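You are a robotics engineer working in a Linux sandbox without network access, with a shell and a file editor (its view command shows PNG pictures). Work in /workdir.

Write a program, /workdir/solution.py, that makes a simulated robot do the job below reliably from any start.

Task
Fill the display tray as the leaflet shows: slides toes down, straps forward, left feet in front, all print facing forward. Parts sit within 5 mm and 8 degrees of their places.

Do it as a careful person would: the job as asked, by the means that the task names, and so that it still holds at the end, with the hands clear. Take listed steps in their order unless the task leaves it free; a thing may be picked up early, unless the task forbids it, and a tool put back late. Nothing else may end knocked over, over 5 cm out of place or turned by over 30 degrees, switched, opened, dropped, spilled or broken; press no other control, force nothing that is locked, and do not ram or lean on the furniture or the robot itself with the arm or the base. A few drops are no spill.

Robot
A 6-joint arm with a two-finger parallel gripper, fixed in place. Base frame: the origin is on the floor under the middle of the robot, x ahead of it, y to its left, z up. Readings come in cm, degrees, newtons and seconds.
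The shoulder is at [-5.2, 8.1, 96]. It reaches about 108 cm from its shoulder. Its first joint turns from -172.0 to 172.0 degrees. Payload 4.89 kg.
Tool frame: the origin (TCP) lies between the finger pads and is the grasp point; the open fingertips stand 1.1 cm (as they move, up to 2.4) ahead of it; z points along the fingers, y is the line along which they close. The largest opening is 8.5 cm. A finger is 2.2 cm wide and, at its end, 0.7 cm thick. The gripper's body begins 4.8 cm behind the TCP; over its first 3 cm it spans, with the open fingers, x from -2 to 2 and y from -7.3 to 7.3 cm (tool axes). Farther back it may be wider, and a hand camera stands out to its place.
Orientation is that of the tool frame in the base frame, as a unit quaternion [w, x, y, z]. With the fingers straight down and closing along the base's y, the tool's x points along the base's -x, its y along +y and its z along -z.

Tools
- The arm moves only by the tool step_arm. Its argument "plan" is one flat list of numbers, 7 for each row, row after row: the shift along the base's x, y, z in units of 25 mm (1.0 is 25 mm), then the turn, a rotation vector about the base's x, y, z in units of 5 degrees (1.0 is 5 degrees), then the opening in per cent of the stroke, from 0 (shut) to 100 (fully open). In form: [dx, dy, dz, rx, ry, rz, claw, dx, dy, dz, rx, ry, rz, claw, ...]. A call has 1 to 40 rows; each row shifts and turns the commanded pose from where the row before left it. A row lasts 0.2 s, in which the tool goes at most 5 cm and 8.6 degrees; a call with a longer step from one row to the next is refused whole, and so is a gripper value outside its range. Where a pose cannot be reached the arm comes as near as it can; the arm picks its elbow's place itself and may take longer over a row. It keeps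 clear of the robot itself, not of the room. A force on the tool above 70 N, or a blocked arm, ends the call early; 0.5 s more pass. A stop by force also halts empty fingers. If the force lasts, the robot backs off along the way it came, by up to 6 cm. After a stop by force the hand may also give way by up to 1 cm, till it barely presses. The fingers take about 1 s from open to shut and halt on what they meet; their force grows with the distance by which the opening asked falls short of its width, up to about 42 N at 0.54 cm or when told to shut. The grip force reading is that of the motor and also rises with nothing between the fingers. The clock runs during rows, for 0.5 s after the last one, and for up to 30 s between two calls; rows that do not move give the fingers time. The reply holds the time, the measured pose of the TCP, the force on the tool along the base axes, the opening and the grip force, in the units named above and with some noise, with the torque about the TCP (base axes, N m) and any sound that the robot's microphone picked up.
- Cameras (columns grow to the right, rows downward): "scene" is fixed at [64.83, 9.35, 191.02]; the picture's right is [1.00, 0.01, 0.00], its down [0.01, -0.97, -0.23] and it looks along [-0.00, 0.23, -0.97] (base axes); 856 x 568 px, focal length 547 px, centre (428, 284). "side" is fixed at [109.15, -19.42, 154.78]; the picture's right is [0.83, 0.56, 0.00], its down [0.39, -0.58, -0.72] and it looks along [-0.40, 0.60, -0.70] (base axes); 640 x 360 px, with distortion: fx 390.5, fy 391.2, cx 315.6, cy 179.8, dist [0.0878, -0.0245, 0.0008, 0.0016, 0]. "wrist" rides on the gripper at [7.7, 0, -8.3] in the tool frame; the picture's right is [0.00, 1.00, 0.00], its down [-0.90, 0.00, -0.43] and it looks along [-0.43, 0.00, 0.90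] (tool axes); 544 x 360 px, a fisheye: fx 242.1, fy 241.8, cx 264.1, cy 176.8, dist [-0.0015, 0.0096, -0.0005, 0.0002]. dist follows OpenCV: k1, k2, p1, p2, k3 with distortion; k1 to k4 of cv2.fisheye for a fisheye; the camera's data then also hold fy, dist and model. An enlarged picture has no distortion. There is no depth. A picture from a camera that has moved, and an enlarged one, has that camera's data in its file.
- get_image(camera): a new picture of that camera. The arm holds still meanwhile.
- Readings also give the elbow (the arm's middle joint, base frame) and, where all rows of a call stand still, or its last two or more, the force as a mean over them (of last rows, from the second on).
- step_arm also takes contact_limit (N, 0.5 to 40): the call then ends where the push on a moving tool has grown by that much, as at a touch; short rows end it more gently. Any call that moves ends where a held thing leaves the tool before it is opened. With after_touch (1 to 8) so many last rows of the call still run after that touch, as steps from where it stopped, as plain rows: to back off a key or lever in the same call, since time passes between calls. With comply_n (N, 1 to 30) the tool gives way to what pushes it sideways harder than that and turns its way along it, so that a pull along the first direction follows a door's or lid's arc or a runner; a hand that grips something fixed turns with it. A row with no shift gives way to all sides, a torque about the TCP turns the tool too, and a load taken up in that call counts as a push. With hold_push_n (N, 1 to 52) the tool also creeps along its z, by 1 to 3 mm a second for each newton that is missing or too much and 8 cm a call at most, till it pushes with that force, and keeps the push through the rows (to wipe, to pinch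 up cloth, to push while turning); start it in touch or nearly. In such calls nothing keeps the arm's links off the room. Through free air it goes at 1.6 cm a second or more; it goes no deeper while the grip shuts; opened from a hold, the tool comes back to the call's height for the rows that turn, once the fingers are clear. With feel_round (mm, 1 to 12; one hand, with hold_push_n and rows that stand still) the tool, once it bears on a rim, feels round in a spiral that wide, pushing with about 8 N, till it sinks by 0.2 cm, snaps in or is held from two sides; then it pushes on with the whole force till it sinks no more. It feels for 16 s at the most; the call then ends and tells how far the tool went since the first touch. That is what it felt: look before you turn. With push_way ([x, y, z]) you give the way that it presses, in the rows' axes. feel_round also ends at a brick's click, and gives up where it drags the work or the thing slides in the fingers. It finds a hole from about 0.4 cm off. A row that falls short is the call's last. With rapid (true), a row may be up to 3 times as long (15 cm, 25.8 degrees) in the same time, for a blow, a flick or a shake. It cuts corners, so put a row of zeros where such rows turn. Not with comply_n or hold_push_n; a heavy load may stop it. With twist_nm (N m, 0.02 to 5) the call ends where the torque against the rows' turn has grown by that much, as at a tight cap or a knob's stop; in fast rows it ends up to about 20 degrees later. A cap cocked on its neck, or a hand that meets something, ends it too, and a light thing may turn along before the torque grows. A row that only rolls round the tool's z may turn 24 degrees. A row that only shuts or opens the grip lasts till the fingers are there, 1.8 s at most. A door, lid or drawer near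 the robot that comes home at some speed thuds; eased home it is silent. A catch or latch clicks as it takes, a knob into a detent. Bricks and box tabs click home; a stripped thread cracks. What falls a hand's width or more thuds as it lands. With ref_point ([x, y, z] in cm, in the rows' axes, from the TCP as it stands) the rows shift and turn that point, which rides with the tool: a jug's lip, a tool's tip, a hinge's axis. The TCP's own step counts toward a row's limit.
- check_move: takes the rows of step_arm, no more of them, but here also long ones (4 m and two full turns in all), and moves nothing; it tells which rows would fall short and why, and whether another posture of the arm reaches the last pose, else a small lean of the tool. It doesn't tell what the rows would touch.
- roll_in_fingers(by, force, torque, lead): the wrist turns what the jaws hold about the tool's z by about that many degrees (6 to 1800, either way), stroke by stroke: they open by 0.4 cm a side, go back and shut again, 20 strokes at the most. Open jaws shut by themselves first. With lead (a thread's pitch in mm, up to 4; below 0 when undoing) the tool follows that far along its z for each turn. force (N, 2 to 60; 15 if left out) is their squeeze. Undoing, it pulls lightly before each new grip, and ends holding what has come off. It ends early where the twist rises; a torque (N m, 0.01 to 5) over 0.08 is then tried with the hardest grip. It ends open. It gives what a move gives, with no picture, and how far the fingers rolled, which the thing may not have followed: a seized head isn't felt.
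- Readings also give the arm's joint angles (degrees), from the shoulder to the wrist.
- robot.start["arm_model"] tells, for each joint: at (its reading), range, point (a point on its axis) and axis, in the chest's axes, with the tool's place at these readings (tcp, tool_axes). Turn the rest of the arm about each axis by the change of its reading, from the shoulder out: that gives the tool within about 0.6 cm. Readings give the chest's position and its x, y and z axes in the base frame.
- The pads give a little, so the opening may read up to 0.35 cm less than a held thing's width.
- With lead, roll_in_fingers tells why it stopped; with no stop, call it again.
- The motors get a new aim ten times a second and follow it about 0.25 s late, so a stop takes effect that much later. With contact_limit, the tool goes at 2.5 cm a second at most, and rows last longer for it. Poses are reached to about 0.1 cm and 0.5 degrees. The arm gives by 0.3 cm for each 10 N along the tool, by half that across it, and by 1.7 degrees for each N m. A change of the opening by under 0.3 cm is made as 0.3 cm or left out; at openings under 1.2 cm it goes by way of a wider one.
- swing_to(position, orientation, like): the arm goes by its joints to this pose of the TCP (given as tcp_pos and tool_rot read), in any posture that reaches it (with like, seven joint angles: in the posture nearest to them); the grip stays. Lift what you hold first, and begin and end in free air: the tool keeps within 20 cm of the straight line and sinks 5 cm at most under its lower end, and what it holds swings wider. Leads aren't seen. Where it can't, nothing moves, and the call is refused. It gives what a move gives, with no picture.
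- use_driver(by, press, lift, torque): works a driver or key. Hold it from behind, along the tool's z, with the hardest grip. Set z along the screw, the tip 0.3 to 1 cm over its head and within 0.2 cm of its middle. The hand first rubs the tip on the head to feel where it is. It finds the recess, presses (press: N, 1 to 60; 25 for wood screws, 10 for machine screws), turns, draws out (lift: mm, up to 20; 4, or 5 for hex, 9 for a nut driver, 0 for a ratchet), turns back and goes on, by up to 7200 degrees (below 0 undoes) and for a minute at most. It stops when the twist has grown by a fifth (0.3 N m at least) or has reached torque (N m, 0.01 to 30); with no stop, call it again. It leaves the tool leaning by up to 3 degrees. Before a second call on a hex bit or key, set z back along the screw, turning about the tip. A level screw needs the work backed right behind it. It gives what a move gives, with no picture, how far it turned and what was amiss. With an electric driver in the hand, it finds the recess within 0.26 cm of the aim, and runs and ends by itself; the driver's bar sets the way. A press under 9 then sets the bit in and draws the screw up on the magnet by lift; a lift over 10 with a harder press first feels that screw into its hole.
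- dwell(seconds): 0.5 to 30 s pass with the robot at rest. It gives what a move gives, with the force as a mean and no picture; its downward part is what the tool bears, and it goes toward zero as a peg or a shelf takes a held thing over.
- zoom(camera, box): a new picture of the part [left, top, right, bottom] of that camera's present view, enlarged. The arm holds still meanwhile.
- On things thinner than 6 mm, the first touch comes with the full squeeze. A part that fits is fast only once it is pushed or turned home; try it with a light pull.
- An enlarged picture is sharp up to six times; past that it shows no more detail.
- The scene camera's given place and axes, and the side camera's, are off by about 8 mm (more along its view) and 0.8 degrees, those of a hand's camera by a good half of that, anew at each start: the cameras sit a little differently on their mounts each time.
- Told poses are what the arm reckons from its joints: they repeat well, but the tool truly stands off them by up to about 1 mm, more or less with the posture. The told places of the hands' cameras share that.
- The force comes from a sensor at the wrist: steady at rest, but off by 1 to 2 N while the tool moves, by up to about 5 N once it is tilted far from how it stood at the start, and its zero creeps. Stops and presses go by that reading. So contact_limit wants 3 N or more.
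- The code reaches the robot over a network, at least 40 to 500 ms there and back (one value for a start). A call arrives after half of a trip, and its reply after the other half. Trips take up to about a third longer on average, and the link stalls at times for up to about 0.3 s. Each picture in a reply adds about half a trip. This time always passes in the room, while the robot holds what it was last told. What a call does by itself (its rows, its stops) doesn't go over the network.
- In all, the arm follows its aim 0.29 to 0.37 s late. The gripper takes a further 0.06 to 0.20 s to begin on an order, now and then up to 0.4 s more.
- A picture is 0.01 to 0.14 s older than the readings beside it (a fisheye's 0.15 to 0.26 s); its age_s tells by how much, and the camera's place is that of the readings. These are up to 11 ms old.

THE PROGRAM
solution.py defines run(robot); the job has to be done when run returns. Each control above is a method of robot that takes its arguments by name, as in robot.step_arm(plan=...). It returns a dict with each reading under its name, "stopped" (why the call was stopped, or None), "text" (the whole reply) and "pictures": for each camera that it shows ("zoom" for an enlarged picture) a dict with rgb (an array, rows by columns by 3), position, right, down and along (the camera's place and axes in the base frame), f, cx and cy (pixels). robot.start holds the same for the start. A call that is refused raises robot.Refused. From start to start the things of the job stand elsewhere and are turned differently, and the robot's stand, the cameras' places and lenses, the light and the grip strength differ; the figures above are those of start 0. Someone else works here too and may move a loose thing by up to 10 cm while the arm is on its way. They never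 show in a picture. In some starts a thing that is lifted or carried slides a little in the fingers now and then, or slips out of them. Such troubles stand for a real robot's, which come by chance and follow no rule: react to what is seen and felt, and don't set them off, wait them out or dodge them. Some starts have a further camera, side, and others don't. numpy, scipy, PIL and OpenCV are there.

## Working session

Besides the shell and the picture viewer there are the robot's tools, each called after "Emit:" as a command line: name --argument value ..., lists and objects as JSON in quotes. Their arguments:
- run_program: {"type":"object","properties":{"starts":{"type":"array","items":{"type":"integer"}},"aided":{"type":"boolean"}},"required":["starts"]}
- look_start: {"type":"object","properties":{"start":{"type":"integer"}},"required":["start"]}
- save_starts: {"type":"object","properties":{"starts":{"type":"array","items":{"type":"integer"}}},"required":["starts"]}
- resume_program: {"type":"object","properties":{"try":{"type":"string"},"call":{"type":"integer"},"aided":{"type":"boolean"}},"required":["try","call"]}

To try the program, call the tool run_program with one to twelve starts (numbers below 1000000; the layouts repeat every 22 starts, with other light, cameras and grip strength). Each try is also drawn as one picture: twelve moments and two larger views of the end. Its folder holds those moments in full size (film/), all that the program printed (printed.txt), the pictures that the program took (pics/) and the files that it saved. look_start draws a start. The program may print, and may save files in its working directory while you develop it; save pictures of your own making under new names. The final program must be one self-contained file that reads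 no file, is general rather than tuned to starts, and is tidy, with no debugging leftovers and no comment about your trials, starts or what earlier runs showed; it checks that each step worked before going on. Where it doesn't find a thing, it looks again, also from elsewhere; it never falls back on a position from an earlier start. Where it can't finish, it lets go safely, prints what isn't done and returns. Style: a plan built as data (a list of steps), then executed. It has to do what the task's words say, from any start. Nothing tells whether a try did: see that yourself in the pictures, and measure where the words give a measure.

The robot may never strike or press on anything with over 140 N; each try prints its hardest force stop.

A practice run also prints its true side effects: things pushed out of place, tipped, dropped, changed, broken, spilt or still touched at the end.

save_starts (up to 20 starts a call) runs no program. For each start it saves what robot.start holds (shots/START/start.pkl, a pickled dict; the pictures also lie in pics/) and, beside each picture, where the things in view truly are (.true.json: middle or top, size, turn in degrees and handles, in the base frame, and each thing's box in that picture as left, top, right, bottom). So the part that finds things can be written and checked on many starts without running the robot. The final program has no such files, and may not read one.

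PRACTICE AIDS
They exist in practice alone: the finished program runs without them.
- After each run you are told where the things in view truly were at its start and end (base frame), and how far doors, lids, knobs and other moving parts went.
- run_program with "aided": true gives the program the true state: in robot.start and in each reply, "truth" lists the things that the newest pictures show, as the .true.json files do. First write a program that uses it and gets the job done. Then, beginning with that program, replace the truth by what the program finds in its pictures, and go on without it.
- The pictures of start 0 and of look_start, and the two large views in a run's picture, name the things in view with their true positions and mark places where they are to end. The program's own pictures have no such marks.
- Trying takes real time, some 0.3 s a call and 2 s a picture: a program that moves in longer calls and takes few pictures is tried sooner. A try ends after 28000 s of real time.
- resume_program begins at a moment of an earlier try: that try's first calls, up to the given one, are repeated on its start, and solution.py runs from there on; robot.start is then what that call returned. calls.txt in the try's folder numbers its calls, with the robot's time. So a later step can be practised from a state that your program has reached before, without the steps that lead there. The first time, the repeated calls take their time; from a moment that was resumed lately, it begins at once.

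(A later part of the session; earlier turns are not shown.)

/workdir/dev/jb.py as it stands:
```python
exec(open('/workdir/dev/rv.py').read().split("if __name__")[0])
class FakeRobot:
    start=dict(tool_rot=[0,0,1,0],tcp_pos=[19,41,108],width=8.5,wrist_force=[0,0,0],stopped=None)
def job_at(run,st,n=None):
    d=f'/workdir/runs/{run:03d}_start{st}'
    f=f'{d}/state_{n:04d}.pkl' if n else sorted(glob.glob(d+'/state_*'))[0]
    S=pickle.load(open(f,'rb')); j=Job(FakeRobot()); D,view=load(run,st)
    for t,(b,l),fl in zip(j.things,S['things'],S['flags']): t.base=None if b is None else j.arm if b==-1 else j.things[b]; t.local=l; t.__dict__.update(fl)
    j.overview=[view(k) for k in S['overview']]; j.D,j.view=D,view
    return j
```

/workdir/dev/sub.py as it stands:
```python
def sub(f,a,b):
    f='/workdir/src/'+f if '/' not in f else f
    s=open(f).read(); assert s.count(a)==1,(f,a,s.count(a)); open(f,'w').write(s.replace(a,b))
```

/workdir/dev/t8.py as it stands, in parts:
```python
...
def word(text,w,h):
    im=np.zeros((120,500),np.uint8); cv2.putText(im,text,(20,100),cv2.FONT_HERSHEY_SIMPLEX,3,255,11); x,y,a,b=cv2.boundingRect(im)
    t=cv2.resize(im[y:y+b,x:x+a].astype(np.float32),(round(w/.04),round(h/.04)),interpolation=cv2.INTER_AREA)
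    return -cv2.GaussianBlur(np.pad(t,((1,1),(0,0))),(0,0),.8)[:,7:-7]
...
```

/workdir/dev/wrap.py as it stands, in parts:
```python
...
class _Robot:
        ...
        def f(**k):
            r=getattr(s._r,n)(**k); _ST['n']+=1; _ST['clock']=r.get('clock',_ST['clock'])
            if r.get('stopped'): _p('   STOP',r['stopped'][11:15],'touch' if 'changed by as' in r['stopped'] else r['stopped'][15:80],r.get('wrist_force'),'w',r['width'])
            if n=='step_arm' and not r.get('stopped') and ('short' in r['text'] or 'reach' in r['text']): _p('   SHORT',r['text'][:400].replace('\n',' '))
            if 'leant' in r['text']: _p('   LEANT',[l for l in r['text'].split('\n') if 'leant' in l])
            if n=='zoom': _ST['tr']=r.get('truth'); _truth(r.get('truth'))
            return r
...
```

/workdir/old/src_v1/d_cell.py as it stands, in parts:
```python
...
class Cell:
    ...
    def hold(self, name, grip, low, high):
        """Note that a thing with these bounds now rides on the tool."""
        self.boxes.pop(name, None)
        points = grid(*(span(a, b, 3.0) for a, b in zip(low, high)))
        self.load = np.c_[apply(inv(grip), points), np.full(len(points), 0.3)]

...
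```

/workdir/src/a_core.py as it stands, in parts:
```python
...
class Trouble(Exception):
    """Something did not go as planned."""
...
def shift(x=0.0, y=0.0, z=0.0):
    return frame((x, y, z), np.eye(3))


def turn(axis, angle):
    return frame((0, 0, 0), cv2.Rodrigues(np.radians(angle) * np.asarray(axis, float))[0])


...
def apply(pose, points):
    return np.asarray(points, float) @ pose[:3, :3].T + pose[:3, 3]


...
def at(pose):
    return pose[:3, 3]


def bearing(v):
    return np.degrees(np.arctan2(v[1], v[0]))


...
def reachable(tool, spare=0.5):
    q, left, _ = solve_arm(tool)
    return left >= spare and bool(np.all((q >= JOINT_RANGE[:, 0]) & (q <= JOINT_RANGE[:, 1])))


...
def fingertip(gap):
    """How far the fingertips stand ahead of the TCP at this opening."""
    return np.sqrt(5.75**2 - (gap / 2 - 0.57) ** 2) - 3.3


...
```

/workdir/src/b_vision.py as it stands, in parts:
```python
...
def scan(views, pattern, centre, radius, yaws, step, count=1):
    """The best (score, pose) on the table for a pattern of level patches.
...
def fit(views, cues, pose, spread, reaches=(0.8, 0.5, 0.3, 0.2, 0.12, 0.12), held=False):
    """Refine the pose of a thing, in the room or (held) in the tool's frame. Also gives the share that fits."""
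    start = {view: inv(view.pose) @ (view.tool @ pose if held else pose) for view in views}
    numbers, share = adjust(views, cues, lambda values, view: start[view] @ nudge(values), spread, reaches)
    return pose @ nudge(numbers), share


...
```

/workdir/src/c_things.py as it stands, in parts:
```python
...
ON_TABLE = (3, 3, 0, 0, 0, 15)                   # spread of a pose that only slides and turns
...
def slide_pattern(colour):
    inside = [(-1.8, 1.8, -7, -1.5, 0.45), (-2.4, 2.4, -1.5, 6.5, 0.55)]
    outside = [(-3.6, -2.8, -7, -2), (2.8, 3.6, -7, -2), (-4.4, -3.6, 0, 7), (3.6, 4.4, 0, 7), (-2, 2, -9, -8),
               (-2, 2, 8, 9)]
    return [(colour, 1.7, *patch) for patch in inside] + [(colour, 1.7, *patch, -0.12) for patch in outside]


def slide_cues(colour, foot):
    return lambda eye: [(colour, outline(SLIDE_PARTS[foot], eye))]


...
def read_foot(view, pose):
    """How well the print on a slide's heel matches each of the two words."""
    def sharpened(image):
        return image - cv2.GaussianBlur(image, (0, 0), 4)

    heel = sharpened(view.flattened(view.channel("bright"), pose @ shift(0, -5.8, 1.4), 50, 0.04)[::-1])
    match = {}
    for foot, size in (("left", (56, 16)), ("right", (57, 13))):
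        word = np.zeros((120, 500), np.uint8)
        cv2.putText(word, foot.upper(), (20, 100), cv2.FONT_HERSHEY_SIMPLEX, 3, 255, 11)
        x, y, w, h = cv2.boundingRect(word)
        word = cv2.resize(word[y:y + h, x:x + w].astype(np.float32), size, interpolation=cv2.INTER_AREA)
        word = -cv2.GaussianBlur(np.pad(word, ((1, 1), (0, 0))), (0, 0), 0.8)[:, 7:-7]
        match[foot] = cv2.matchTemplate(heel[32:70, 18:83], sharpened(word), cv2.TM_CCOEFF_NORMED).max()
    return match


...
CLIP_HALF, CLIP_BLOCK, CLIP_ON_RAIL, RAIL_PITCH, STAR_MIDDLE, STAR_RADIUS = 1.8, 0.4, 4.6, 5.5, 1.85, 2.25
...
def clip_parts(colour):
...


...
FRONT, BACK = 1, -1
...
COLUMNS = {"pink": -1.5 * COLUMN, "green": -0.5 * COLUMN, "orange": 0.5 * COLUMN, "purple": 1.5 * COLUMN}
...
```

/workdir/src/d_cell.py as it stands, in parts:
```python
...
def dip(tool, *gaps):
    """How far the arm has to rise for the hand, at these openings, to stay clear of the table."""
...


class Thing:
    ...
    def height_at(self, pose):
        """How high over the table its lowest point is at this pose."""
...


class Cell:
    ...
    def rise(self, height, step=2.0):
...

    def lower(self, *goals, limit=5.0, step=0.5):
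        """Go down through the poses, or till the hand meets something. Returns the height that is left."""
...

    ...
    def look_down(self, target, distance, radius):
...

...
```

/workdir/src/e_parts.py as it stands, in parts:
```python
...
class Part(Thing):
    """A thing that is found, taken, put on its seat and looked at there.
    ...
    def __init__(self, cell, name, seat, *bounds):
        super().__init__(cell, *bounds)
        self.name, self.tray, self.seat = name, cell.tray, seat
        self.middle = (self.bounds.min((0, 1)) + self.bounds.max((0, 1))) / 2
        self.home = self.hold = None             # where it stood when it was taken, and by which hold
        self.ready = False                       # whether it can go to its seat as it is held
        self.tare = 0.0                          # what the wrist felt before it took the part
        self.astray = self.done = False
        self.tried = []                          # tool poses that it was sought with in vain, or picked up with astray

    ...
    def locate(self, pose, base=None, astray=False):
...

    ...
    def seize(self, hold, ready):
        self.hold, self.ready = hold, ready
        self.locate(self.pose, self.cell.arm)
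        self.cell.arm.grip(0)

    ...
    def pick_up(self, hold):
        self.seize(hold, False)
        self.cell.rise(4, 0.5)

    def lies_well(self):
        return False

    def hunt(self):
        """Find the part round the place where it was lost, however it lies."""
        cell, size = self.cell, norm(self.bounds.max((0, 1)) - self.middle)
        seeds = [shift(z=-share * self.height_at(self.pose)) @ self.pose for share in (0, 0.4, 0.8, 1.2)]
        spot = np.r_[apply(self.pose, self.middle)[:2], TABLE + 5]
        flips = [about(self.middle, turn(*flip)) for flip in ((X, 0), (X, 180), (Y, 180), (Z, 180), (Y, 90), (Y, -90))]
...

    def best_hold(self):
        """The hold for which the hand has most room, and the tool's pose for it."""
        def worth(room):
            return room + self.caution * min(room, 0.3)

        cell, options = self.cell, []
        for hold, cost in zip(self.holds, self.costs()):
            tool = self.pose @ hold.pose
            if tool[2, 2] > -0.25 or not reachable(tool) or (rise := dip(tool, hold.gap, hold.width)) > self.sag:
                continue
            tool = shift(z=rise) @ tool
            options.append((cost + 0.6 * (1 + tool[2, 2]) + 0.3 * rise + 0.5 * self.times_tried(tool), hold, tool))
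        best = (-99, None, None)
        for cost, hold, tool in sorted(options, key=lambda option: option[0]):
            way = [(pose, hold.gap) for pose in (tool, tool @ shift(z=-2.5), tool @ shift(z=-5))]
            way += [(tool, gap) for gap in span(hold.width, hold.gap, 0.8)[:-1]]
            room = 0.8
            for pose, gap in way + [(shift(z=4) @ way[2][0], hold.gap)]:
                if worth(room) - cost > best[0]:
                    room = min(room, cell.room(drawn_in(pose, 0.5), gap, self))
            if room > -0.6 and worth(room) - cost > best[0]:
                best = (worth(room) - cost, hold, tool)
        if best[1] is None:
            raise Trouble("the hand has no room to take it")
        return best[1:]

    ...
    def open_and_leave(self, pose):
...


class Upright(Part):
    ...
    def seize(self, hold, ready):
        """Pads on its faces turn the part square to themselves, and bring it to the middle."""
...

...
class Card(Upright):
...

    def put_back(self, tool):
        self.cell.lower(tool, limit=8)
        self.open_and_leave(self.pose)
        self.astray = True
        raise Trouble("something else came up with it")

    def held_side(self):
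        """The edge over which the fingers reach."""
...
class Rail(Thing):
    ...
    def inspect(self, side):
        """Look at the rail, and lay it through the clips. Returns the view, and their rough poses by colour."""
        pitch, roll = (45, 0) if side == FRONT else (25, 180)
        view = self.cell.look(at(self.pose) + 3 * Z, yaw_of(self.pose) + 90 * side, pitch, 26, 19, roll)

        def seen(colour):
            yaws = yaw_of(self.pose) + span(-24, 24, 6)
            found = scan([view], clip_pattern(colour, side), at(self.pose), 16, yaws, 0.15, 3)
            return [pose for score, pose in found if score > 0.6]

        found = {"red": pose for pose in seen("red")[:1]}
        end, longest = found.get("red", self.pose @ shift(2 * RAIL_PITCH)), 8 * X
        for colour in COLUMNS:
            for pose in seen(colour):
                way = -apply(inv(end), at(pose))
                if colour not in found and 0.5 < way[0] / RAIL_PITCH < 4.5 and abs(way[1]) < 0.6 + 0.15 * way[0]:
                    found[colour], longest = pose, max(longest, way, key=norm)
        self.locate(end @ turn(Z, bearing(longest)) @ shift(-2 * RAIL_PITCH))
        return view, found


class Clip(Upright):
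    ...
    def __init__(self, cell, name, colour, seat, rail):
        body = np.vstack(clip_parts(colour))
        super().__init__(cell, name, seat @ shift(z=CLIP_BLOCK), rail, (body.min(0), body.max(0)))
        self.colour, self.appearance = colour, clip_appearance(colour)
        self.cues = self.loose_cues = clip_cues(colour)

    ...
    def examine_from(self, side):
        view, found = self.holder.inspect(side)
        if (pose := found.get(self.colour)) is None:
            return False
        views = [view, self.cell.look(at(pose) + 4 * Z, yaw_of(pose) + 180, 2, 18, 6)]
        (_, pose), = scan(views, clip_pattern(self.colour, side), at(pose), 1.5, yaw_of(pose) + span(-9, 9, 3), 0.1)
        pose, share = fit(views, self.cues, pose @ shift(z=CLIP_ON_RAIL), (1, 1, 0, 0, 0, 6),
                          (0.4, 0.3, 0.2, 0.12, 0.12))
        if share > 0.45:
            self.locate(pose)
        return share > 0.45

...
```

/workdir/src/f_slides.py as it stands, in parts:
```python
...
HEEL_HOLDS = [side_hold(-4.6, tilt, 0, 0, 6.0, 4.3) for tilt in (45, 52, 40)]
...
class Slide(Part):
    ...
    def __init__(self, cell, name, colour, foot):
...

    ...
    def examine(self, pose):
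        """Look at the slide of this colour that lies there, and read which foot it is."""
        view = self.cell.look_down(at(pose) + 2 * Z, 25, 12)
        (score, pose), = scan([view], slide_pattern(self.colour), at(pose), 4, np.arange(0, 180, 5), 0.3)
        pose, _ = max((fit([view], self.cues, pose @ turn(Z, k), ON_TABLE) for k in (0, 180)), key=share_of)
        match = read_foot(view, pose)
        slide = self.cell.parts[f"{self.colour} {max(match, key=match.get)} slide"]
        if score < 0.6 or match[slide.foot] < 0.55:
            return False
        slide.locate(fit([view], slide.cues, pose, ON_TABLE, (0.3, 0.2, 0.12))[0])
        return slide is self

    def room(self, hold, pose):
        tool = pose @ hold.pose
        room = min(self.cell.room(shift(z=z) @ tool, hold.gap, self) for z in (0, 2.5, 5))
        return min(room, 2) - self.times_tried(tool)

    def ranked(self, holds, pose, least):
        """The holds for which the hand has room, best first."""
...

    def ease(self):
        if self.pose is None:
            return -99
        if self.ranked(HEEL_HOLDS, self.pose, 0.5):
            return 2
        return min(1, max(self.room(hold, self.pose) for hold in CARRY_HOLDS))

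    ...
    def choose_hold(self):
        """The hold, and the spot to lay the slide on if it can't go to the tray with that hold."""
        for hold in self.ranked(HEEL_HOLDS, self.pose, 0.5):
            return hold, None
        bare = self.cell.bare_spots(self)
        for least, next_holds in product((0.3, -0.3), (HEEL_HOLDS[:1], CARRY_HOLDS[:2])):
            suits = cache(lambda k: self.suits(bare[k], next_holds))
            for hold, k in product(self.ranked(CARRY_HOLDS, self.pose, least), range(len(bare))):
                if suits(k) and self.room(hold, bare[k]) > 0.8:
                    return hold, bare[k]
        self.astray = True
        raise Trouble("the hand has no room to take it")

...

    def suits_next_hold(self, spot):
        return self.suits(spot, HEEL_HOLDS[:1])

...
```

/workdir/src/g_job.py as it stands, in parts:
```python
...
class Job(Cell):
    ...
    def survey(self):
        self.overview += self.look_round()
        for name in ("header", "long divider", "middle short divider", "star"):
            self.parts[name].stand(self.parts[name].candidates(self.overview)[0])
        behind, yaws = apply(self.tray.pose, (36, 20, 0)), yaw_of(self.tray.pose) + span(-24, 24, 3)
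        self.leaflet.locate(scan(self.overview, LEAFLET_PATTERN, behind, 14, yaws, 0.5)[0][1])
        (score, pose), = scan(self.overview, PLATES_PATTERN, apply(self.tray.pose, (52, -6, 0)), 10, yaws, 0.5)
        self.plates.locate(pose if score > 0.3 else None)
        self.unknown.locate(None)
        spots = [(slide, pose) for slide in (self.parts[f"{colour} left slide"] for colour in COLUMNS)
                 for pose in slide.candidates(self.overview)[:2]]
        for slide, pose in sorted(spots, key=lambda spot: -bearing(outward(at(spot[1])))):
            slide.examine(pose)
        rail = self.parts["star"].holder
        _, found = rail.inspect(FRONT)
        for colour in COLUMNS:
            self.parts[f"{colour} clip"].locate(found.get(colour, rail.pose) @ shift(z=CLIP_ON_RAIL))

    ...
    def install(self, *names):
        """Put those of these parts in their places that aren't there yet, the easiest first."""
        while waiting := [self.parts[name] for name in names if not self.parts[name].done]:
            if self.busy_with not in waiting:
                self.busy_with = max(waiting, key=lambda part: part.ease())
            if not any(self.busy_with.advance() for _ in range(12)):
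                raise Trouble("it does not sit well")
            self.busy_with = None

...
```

View /workdir/v/a.png

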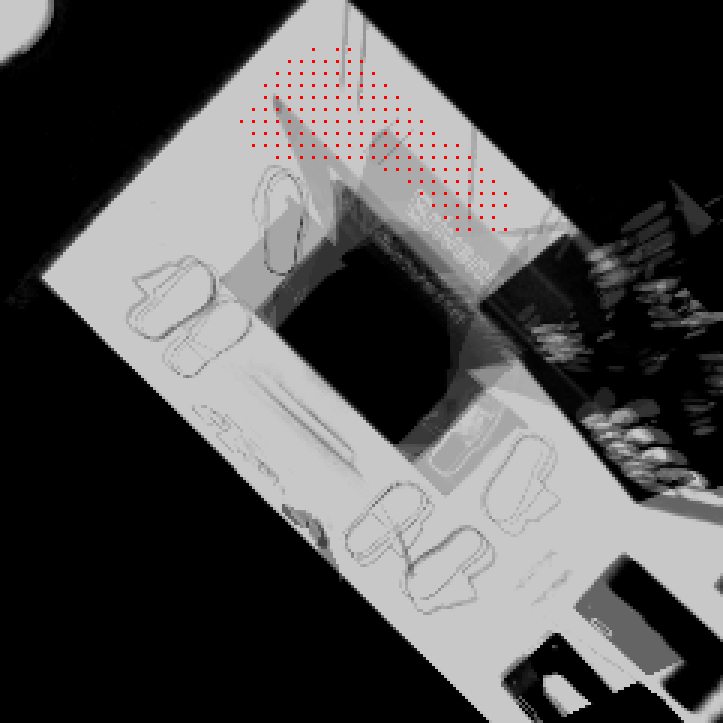

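```bash
cd /workdir && python3 - <<'E'
exec(open('/workdir/dev/sub.py').read())
# --- orange on wood
sub('f_slides.py','''        """Look at the slide of this colour that lies there, and read which foot it is."""
        view = self.cell.look_down(at(pose) + 2 * Z, 25, 12)
        (score, pose), = scan([view], slide_pattern(self.colour), at(pose), 4, np.arange(0, 180, 5), 0.3)
        pose, _ = max((fit([view], self.cues, pose @ turn(Z, k), ON_TABLE) for k in (0, 180)), key=share_of)
        match = read_foot(view, pose)
        slide = self.cell.parts[f"{self.colour} {max(match, key=match.get)} slide"]
        if score < 0.6 or match[slide.foot] < 0.55:
            return False
        slide.locate(fit([view], slide.cues, pose, ON_TABLE, (0.3, 0.2, 0.12))[0])
        return slide is self
''','''        """Look at the slide of this colour that lies there, and read which foot it is.

        Glare can eat into its colour. If the print is not found, the outline is laid on edges of any kind.
        """
        view = self.cell.look_down(at(pose) + 2 * Z, 25, 12)
        (score, rough), = scan([view], slide_pattern(self.colour), at(pose), 4, np.arange(0, 180, 5), 0.3)
        for channel, swings in ((self.colour, (0, 180)), ("hues", (-8, 0, 8, 172, 180, 188))):
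            fits = [fit([view], slide_cues(channel, self.foot), rough @ turn(Z, swing), ON_TABLE) for swing in swings]
            pose, _ = max(fits, key=lambda item: item[1] + read_foot(view, item[0])[0])
            match, foot = read_foot(view, pose)
            if score > 0.55 and match > 0.55:
                slide = self.cell.parts[f"{self.colour} {foot} slide"]
                slide.locate(fit([view], slide_cues(channel, foot), pose, ON_TABLE, (0.3, 0.2, 0.12))[0])
                return slide is self
        return False
''')
sub('c_things.py','''    """How well the print on a slide's heel matches each of the two words."""''','''    """How well the print on a slide's heel matches the better of the two words, and that word."""''')
sub('c_things.py','''    match = {}
    for foot''','''    matches = []
    for foot''')
sub('c_things.py','''        match[foot] = cv2.matchTemplate(heel[32:70, 18:83], sharpened(word), cv2.TM_CCOEFF_NORMED).max()
    return match
''','''        matches.append((cv2.matchTemplate(heel[32:70, 18:83], sharpened(word), cv2.TM_CCOEFF_NORMED).max(), foot))
    return max(matches)
''')
sub('c_things.py','''def slide_cues(colour, foot):
    return lambda eye: [(colour, outline''','''def slide_cues(channel, foot):
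    return lambda eye: [(channel, outline''')
# --- cramped slides
sub('f_slides.py','''        if self.pose is None:
            return -99
''','''        if self.pose is None or self.cramped:
            return -99
''')
sub('f_slides.py','''        for hold in self.ranked(HEEL_HOLDS, self.pose, 0.5):
            return hold, None''','''        for hold in self.ranked(HEEL_HOLDS, self.pose, 0.1 if self.cramped else 0.5):
            return hold, None''')
sub('f_slides.py','''        self.astray = True
        raise Trouble("the hand has no room to take it")''','''        self.astray, self.cramped = self.cramped, True
        raise Trouble("the hand has no room to take it")''')
sub('e_parts.py','''        self.astray = self.done = False
''','''        self.cramped = False                     # whether it had better wait till other parts have left the table
        self.astray = self.done = False
''')
sub('e_parts.py','''        self.hold, self.ready = hold, ready
''','''        self.hold, self.ready, self.cramped = hold, ready, False
''')
sub('g_job.py','''            if self.busy_with not in waiting:''','''            if self.busy_with not in waiting or self.busy_with.cramped and not self.busy_with.astray:''')
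# --- bite and width checks
sub('e_parts.py','''            if tool[2, 2] > -0.25 or not reachable(tool) or (rise := dip(tool, hold.gap, hold.width)) > self.sag:
                continue
''','''            if tool[2, 2] > -0.25 or not reachable(tool) or not self.bites(hold, rise := dip(tool, hold.gap, hold.width)):
                continue
''')
sub('e_parts.py','''    def best_hold(self):''','''    def bites(self, hold, rise):
        """Whether the hold still works if the table keeps the fingers this much higher."""
        return rise <= self.sag

    def best_hold(self):''')
sub('e_parts.py','''    def suits_next_hold(self, spot):
        """Whether the hand can come''','''    def bites(self, hold, rise):
        """Both pads have to meet it where it is about as wide as planned."""
        points = apply(inv(shift(z=rise) @ self.pose @ hold.pose) @ self.pose, self.body)
        across = points[(abs(points[:, 0]) < 1) & (points[:, 2] < fingertip(hold.width) - 0.15), 1]
        return rise <= self.sag and min(across.max(initial=0), -across.min(initial=0)) > 0.35 * hold.width

    def suits_next_hold(self, spot):
        """Whether the hand can come''')
sub('e_parts.py','''        body = np.vstack(clip_parts(colour))
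        super().__init__(cell, name, seat @ shift(z=CLIP_BLOCK), rail, (body.min(0), body.max(0)))
''','''        self.body = np.vstack([np.linspace(part[:, None], part, 9).reshape(-1, 3) for part in clip_parts(colour)])
        super().__init__(cell, name, seat @ shift(z=CLIP_BLOCK), rail, (self.body.min(0), self.body.max(0)))
''')
sub('e_parts.py','''        self.seize(hold, False)
        self.cell.rise(4, 0.5)
''','''        self.seize(hold, False)
        if self.cell.arm.width > hold.width + 0.6:
            self.put_back(self.cell.arm.pose)
        self.cell.rise(4, 0.5)

    def put_back(self, tool):
        self.cell.lower(tool, limit=8)
        self.open_and_leave(self.pose)
        self.astray = True
        raise Trouble("the fingers caught something else with it")
''')
sub('e_parts.py','''    def put_back(self, tool):
        self.cell.lower(tool, limit=8)
        self.open_and_leave(self.pose)
        self.astray = True
        raise Trouble("something else came up with it")

''','')
# --- the rail stays put while a clip is astray
sub('e_parts.py','''        view, found = self.holder.inspect(side)
        if (pose''','''        view, found, rail = self.holder.inspect(side)
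        if not self.astray:
            self.holder.locate(rail)
        if (pose''')
sub('e_parts.py','''        """Look at the rail, and lay it through the clips. Returns the view, and their rough poses by colour."""''','''        """Look at the rail. Returns the view, the clips' rough poses by colour, and the rail's pose through them."""''')
sub('e_parts.py','''        self.locate(end @ turn(Z, bearing(longest)) @ shift(-2 * RAIL_PITCH))
        return view, found
''','''        return view, found, end @ turn(Z, bearing(longest)) @ shift(-2 * RAIL_PITCH)
''')
sub('g_job.py','''        _, found = rail.inspect(FRONT)
        for colour in COLUMNS:
            self.parts[f"{colour} clip"].locate(found.get(colour, rail.pose) @ shift(z=CLIP_ON_RAIL))''','''        _, found, pose = rail.inspect(FRONT)
        rail.locate(pose)
        for colour in COLUMNS:
            self.parts[f"{colour} clip"].locate(found.get(colour, pose) @ shift(z=CLIP_ON_RAIL))''')
E
awk 'length>120' src/*.py
cat > dev/t_bite.py <<'E'
exec(open('/workdir/dev/jb.py').read())
j=job_at(68,238,519); D=j.D; st=j.parts['star']
for n in (539,576,609):
    F=[f for f in D['fits'] if f['n']==n and f['pose'][2,1]<0]; pose=max(F,key=lambda f:f['share'])['pose']
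    st.locate(pose,astray=True); t=time.time()
    try:
        h,tool=st.best_hold(); print(n,'cost',round(h.cost,2),h.gap,h.width,'tip',at(h.pose@shift(z=fingertip(h.width))).round(1),'way',h.pose[:3,2].round(2),'close',h.pose[:3,1].round(2),'rise',round(at(tool)[2]-at(pose@h.pose)[2],2),'room',round(j.room(tool,h.gap,st),2),round(time.time()-t,1))
    except Trouble as e: print(e)
# flat on the table
rng=np.random.default_rng(0)
for name in ('star','pink clip'):
  p=j.parts[name]
  for k in range(8):
    pose=j.tray.pose@shift(24,-10)@turn(Z,45*k)@turn(X,90 if k%2 else -90); pose=shift(z=-p.height_at(pose))@pose
    p.locate(pose,astray=True); out=[]
    for b in (Part.bites,Clip.bites):
        p.bites=b.__get__(p); h,tool=p.best_hold(); out.append((round(h.cost,2),h.width,h.pose[:3,2].round(1).tolist(),round(at(tool)[2]-at(pose@h.pose)[2],2)))
    print(name,out[0],'SAME' if out[0]==out[1] else out[1])
  p.locate(p.target,j.tray)
E
python3 dev/t_bite.py | sed 's/np.float64//g'
```

```text
            if tool[2, 2] > -0.25 or not reachable(tool) or not self.bites(hold, rise := dip(tool, hold.gap, hold.width)):
539 cost 0.54 5.9 4.5 tip [0.1 0.6 1.7] way [ 0.18  0.97 -0.18] close [ 0.71 -0.    0.71] rise 0.86 room 1.2 0.4
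576 cost 0.54 5.9 4.5 tip [0.1 0.6 1.7] way [ 0.18  0.97 -0.18] close [ 0.71 -0.    0.71] rise 0.79 room 1.21 0.3
609 cost 0.0 5.9 4.5 tip [0.  0.3 1.3] way [ 0.    0.5  -0.87] close [-1. -0. -0.] rise 1.02 room -0.5 0.4
star (0.0, 4.5, [0.0, 0.7, -0.7], (1.0)) SAME
star (0.87, 4.5, [0.0, -0.7, -0.7], (1.0)) SAME
star (0.5, 4.5, [0.0, 1.0, -0.0], (0.4)) SAME
star (0.87, 4.5, [0.0, -0.7, -0.7], (1.0)) SAME
star (0.0, 4.5, [0.0, 0.7, -0.7], (1.0)) SAME
star (0.87, 4.5, [0.0, -0.7, 0.7], (1.0)) SAME
star (0.0, 4.5, [0.0, 0.7, -0.7], (1.0)) SAME
star (0.87, 4.5, [0.0, -0.7, 0.7], (1.0)) SAME
pink clip (0.0, 3.6, [0.0, 0.7, -0.7], (1.0)) SAME
pink clip (0.87, 3.6, [0.0, -0.7, -0.7], (1.0)) SAME
pink clip (0.5, 3.6, [0.0, 1.0, -0.0], (0.4)) SAME
pink clip (0.87, 3.6, [0.0, -0.7, -0.7], (1.0)) SAME
pink clip (0.0, 3.6, [0.0, 0.7, -0.7], (1.0)) SAME
pink clip (0.87, 3.6, [0.0, -0.7, 0.7], (1.0)) SAME
pink clip (0.0, 3.6, [0.0, 0.7, -0.7], (1.0)) SAME
pink clip (0.87, 3.6, [0.0, -0.7, 0.7], (1.0)) SAME
```

```bash
cd /workdir && awk 'length>120 {print FILENAME": "FNR": "$0}' src/*.py; grep -n "def best_hold" -A60 src/e_parts.py | head -150
```

```text
src/e_parts.py: 364:             if tool[2, 2] > -0.25 or not reachable(tool) or not self.bites(hold, rise := dip(tool, hold.gap, hold.width)):
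356:    def best_hold(self):
357-        """The hold for which the hand has most room, and the tool's pose for it."""
358-        def worth(room):
359-            return room + self.caution * min(room, 0.3)
360-
361-        cell, options = self.cell, []
362-        for hold, cost in zip(self.holds, self.costs()):
363-            tool = self.pose @ hold.pose
364-            if tool[2, 2] > -0.25 or not reachable(tool) or not self.bites(hold, rise := dip(tool, hold.gap, hold.width)):
365-                continue
366-            tool = shift(z=rise) @ tool
367-            options.append((cost + 0.6 * (1 + tool[2, 2]) + 0.3 * rise + 0.5 * self.times_tried(tool), hold, tool))
368-        best = (-99, None, None)
369-        for cost, hold, tool in sorted(options, key=lambda option: option[0]):
370-            way = [(pose, hold.gap) for pose in (tool, tool @ shift(z=-2.5), tool @ shift(z=-5))]
371-            way += [(tool, gap) for gap in span(hold.width, hold.gap, 0.8)[:-1]]
372-            room = 0.8
373-            for pose, gap in way + [(shift(z=4) @ way[2][0], hold.gap)]:
374-                if worth(room) - cost > best[0]:
375-                    room = min(room, cell.room(drawn_in(pose, 0.5), gap, self))
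376-            if room > -0.6 and worth(room) - cost > best[0]:
377-                best = (worth(room) - cost, hold, tool)
378-        if best[1] is None:
379-            raise Trouble("the hand has no room to take it")
380-        return best[1:]
381-
382-    def laid(self, grip):
383-        """The (cost, pose) of each way to lay the part down from this grip; from a slanting one it topples flat."""
384-        ways = [(3 * rank + abs(angle) / 70, slant @ lying @ shift(*-self.middle))
385-                for rank, lying in enumerate(self.lyings) for angle, slant in SLANTS]
386-        return [(cost, pose) for cost, pose in ways if (pose @ grip)[2, 2] < -0.3 and apply(pose @ grip, CAMERA)[2] > 3]
387-
388-    def footings(self):
389-        return self.cell.bare_spots(self)
390-
391-    def suits_next_hold(self, spot):
392-        return True
393-
394-    def rest(self):
395-        """A pose on bare table in which the hand can leave the part."""
396-        spots = self.footings()
397-        spots = sorted(spots[::1 + len(spots) // 600], key=self.suits_next_hold, reverse=True)
398-        for (_, laid), spot in product(self.laid(self.grip), spots):
399-            pose = shift(z=-self.height_at(spot @ laid)) @ spot @ laid
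400-            rise = dip(pose @ self.grip, self.hold.gap)
401-            if rise < 1.5 and self.cell.room(shift(z=rise) @ pose @ self.grip, self.hold.gap) > 1.5:
402-                return shift(z=rise) @ pose
403-        raise Trouble("there is no room to lay it down")
404-
405-    def lay(self, pose):
406-        cell = self.cell
407-        cell.travel(drawn_in(shift(z=4) @ pose @ self.grip, 0.5))
408-        cell.lower(pose @ self.grip, limit=4)
409-        self.open_and_leave(pose)
410-
411-    def open_and_leave(self, pose):
412-        arm = self.cell.arm
413-        arm.grip(self.hold.gap)
414-        self.locate(pose)
415-        self.cell.go([drawn_in(tool, 0.5) for tool in straight(arm.pose, arm.pose @ shift(z=-6), 1.5)])
416-
```

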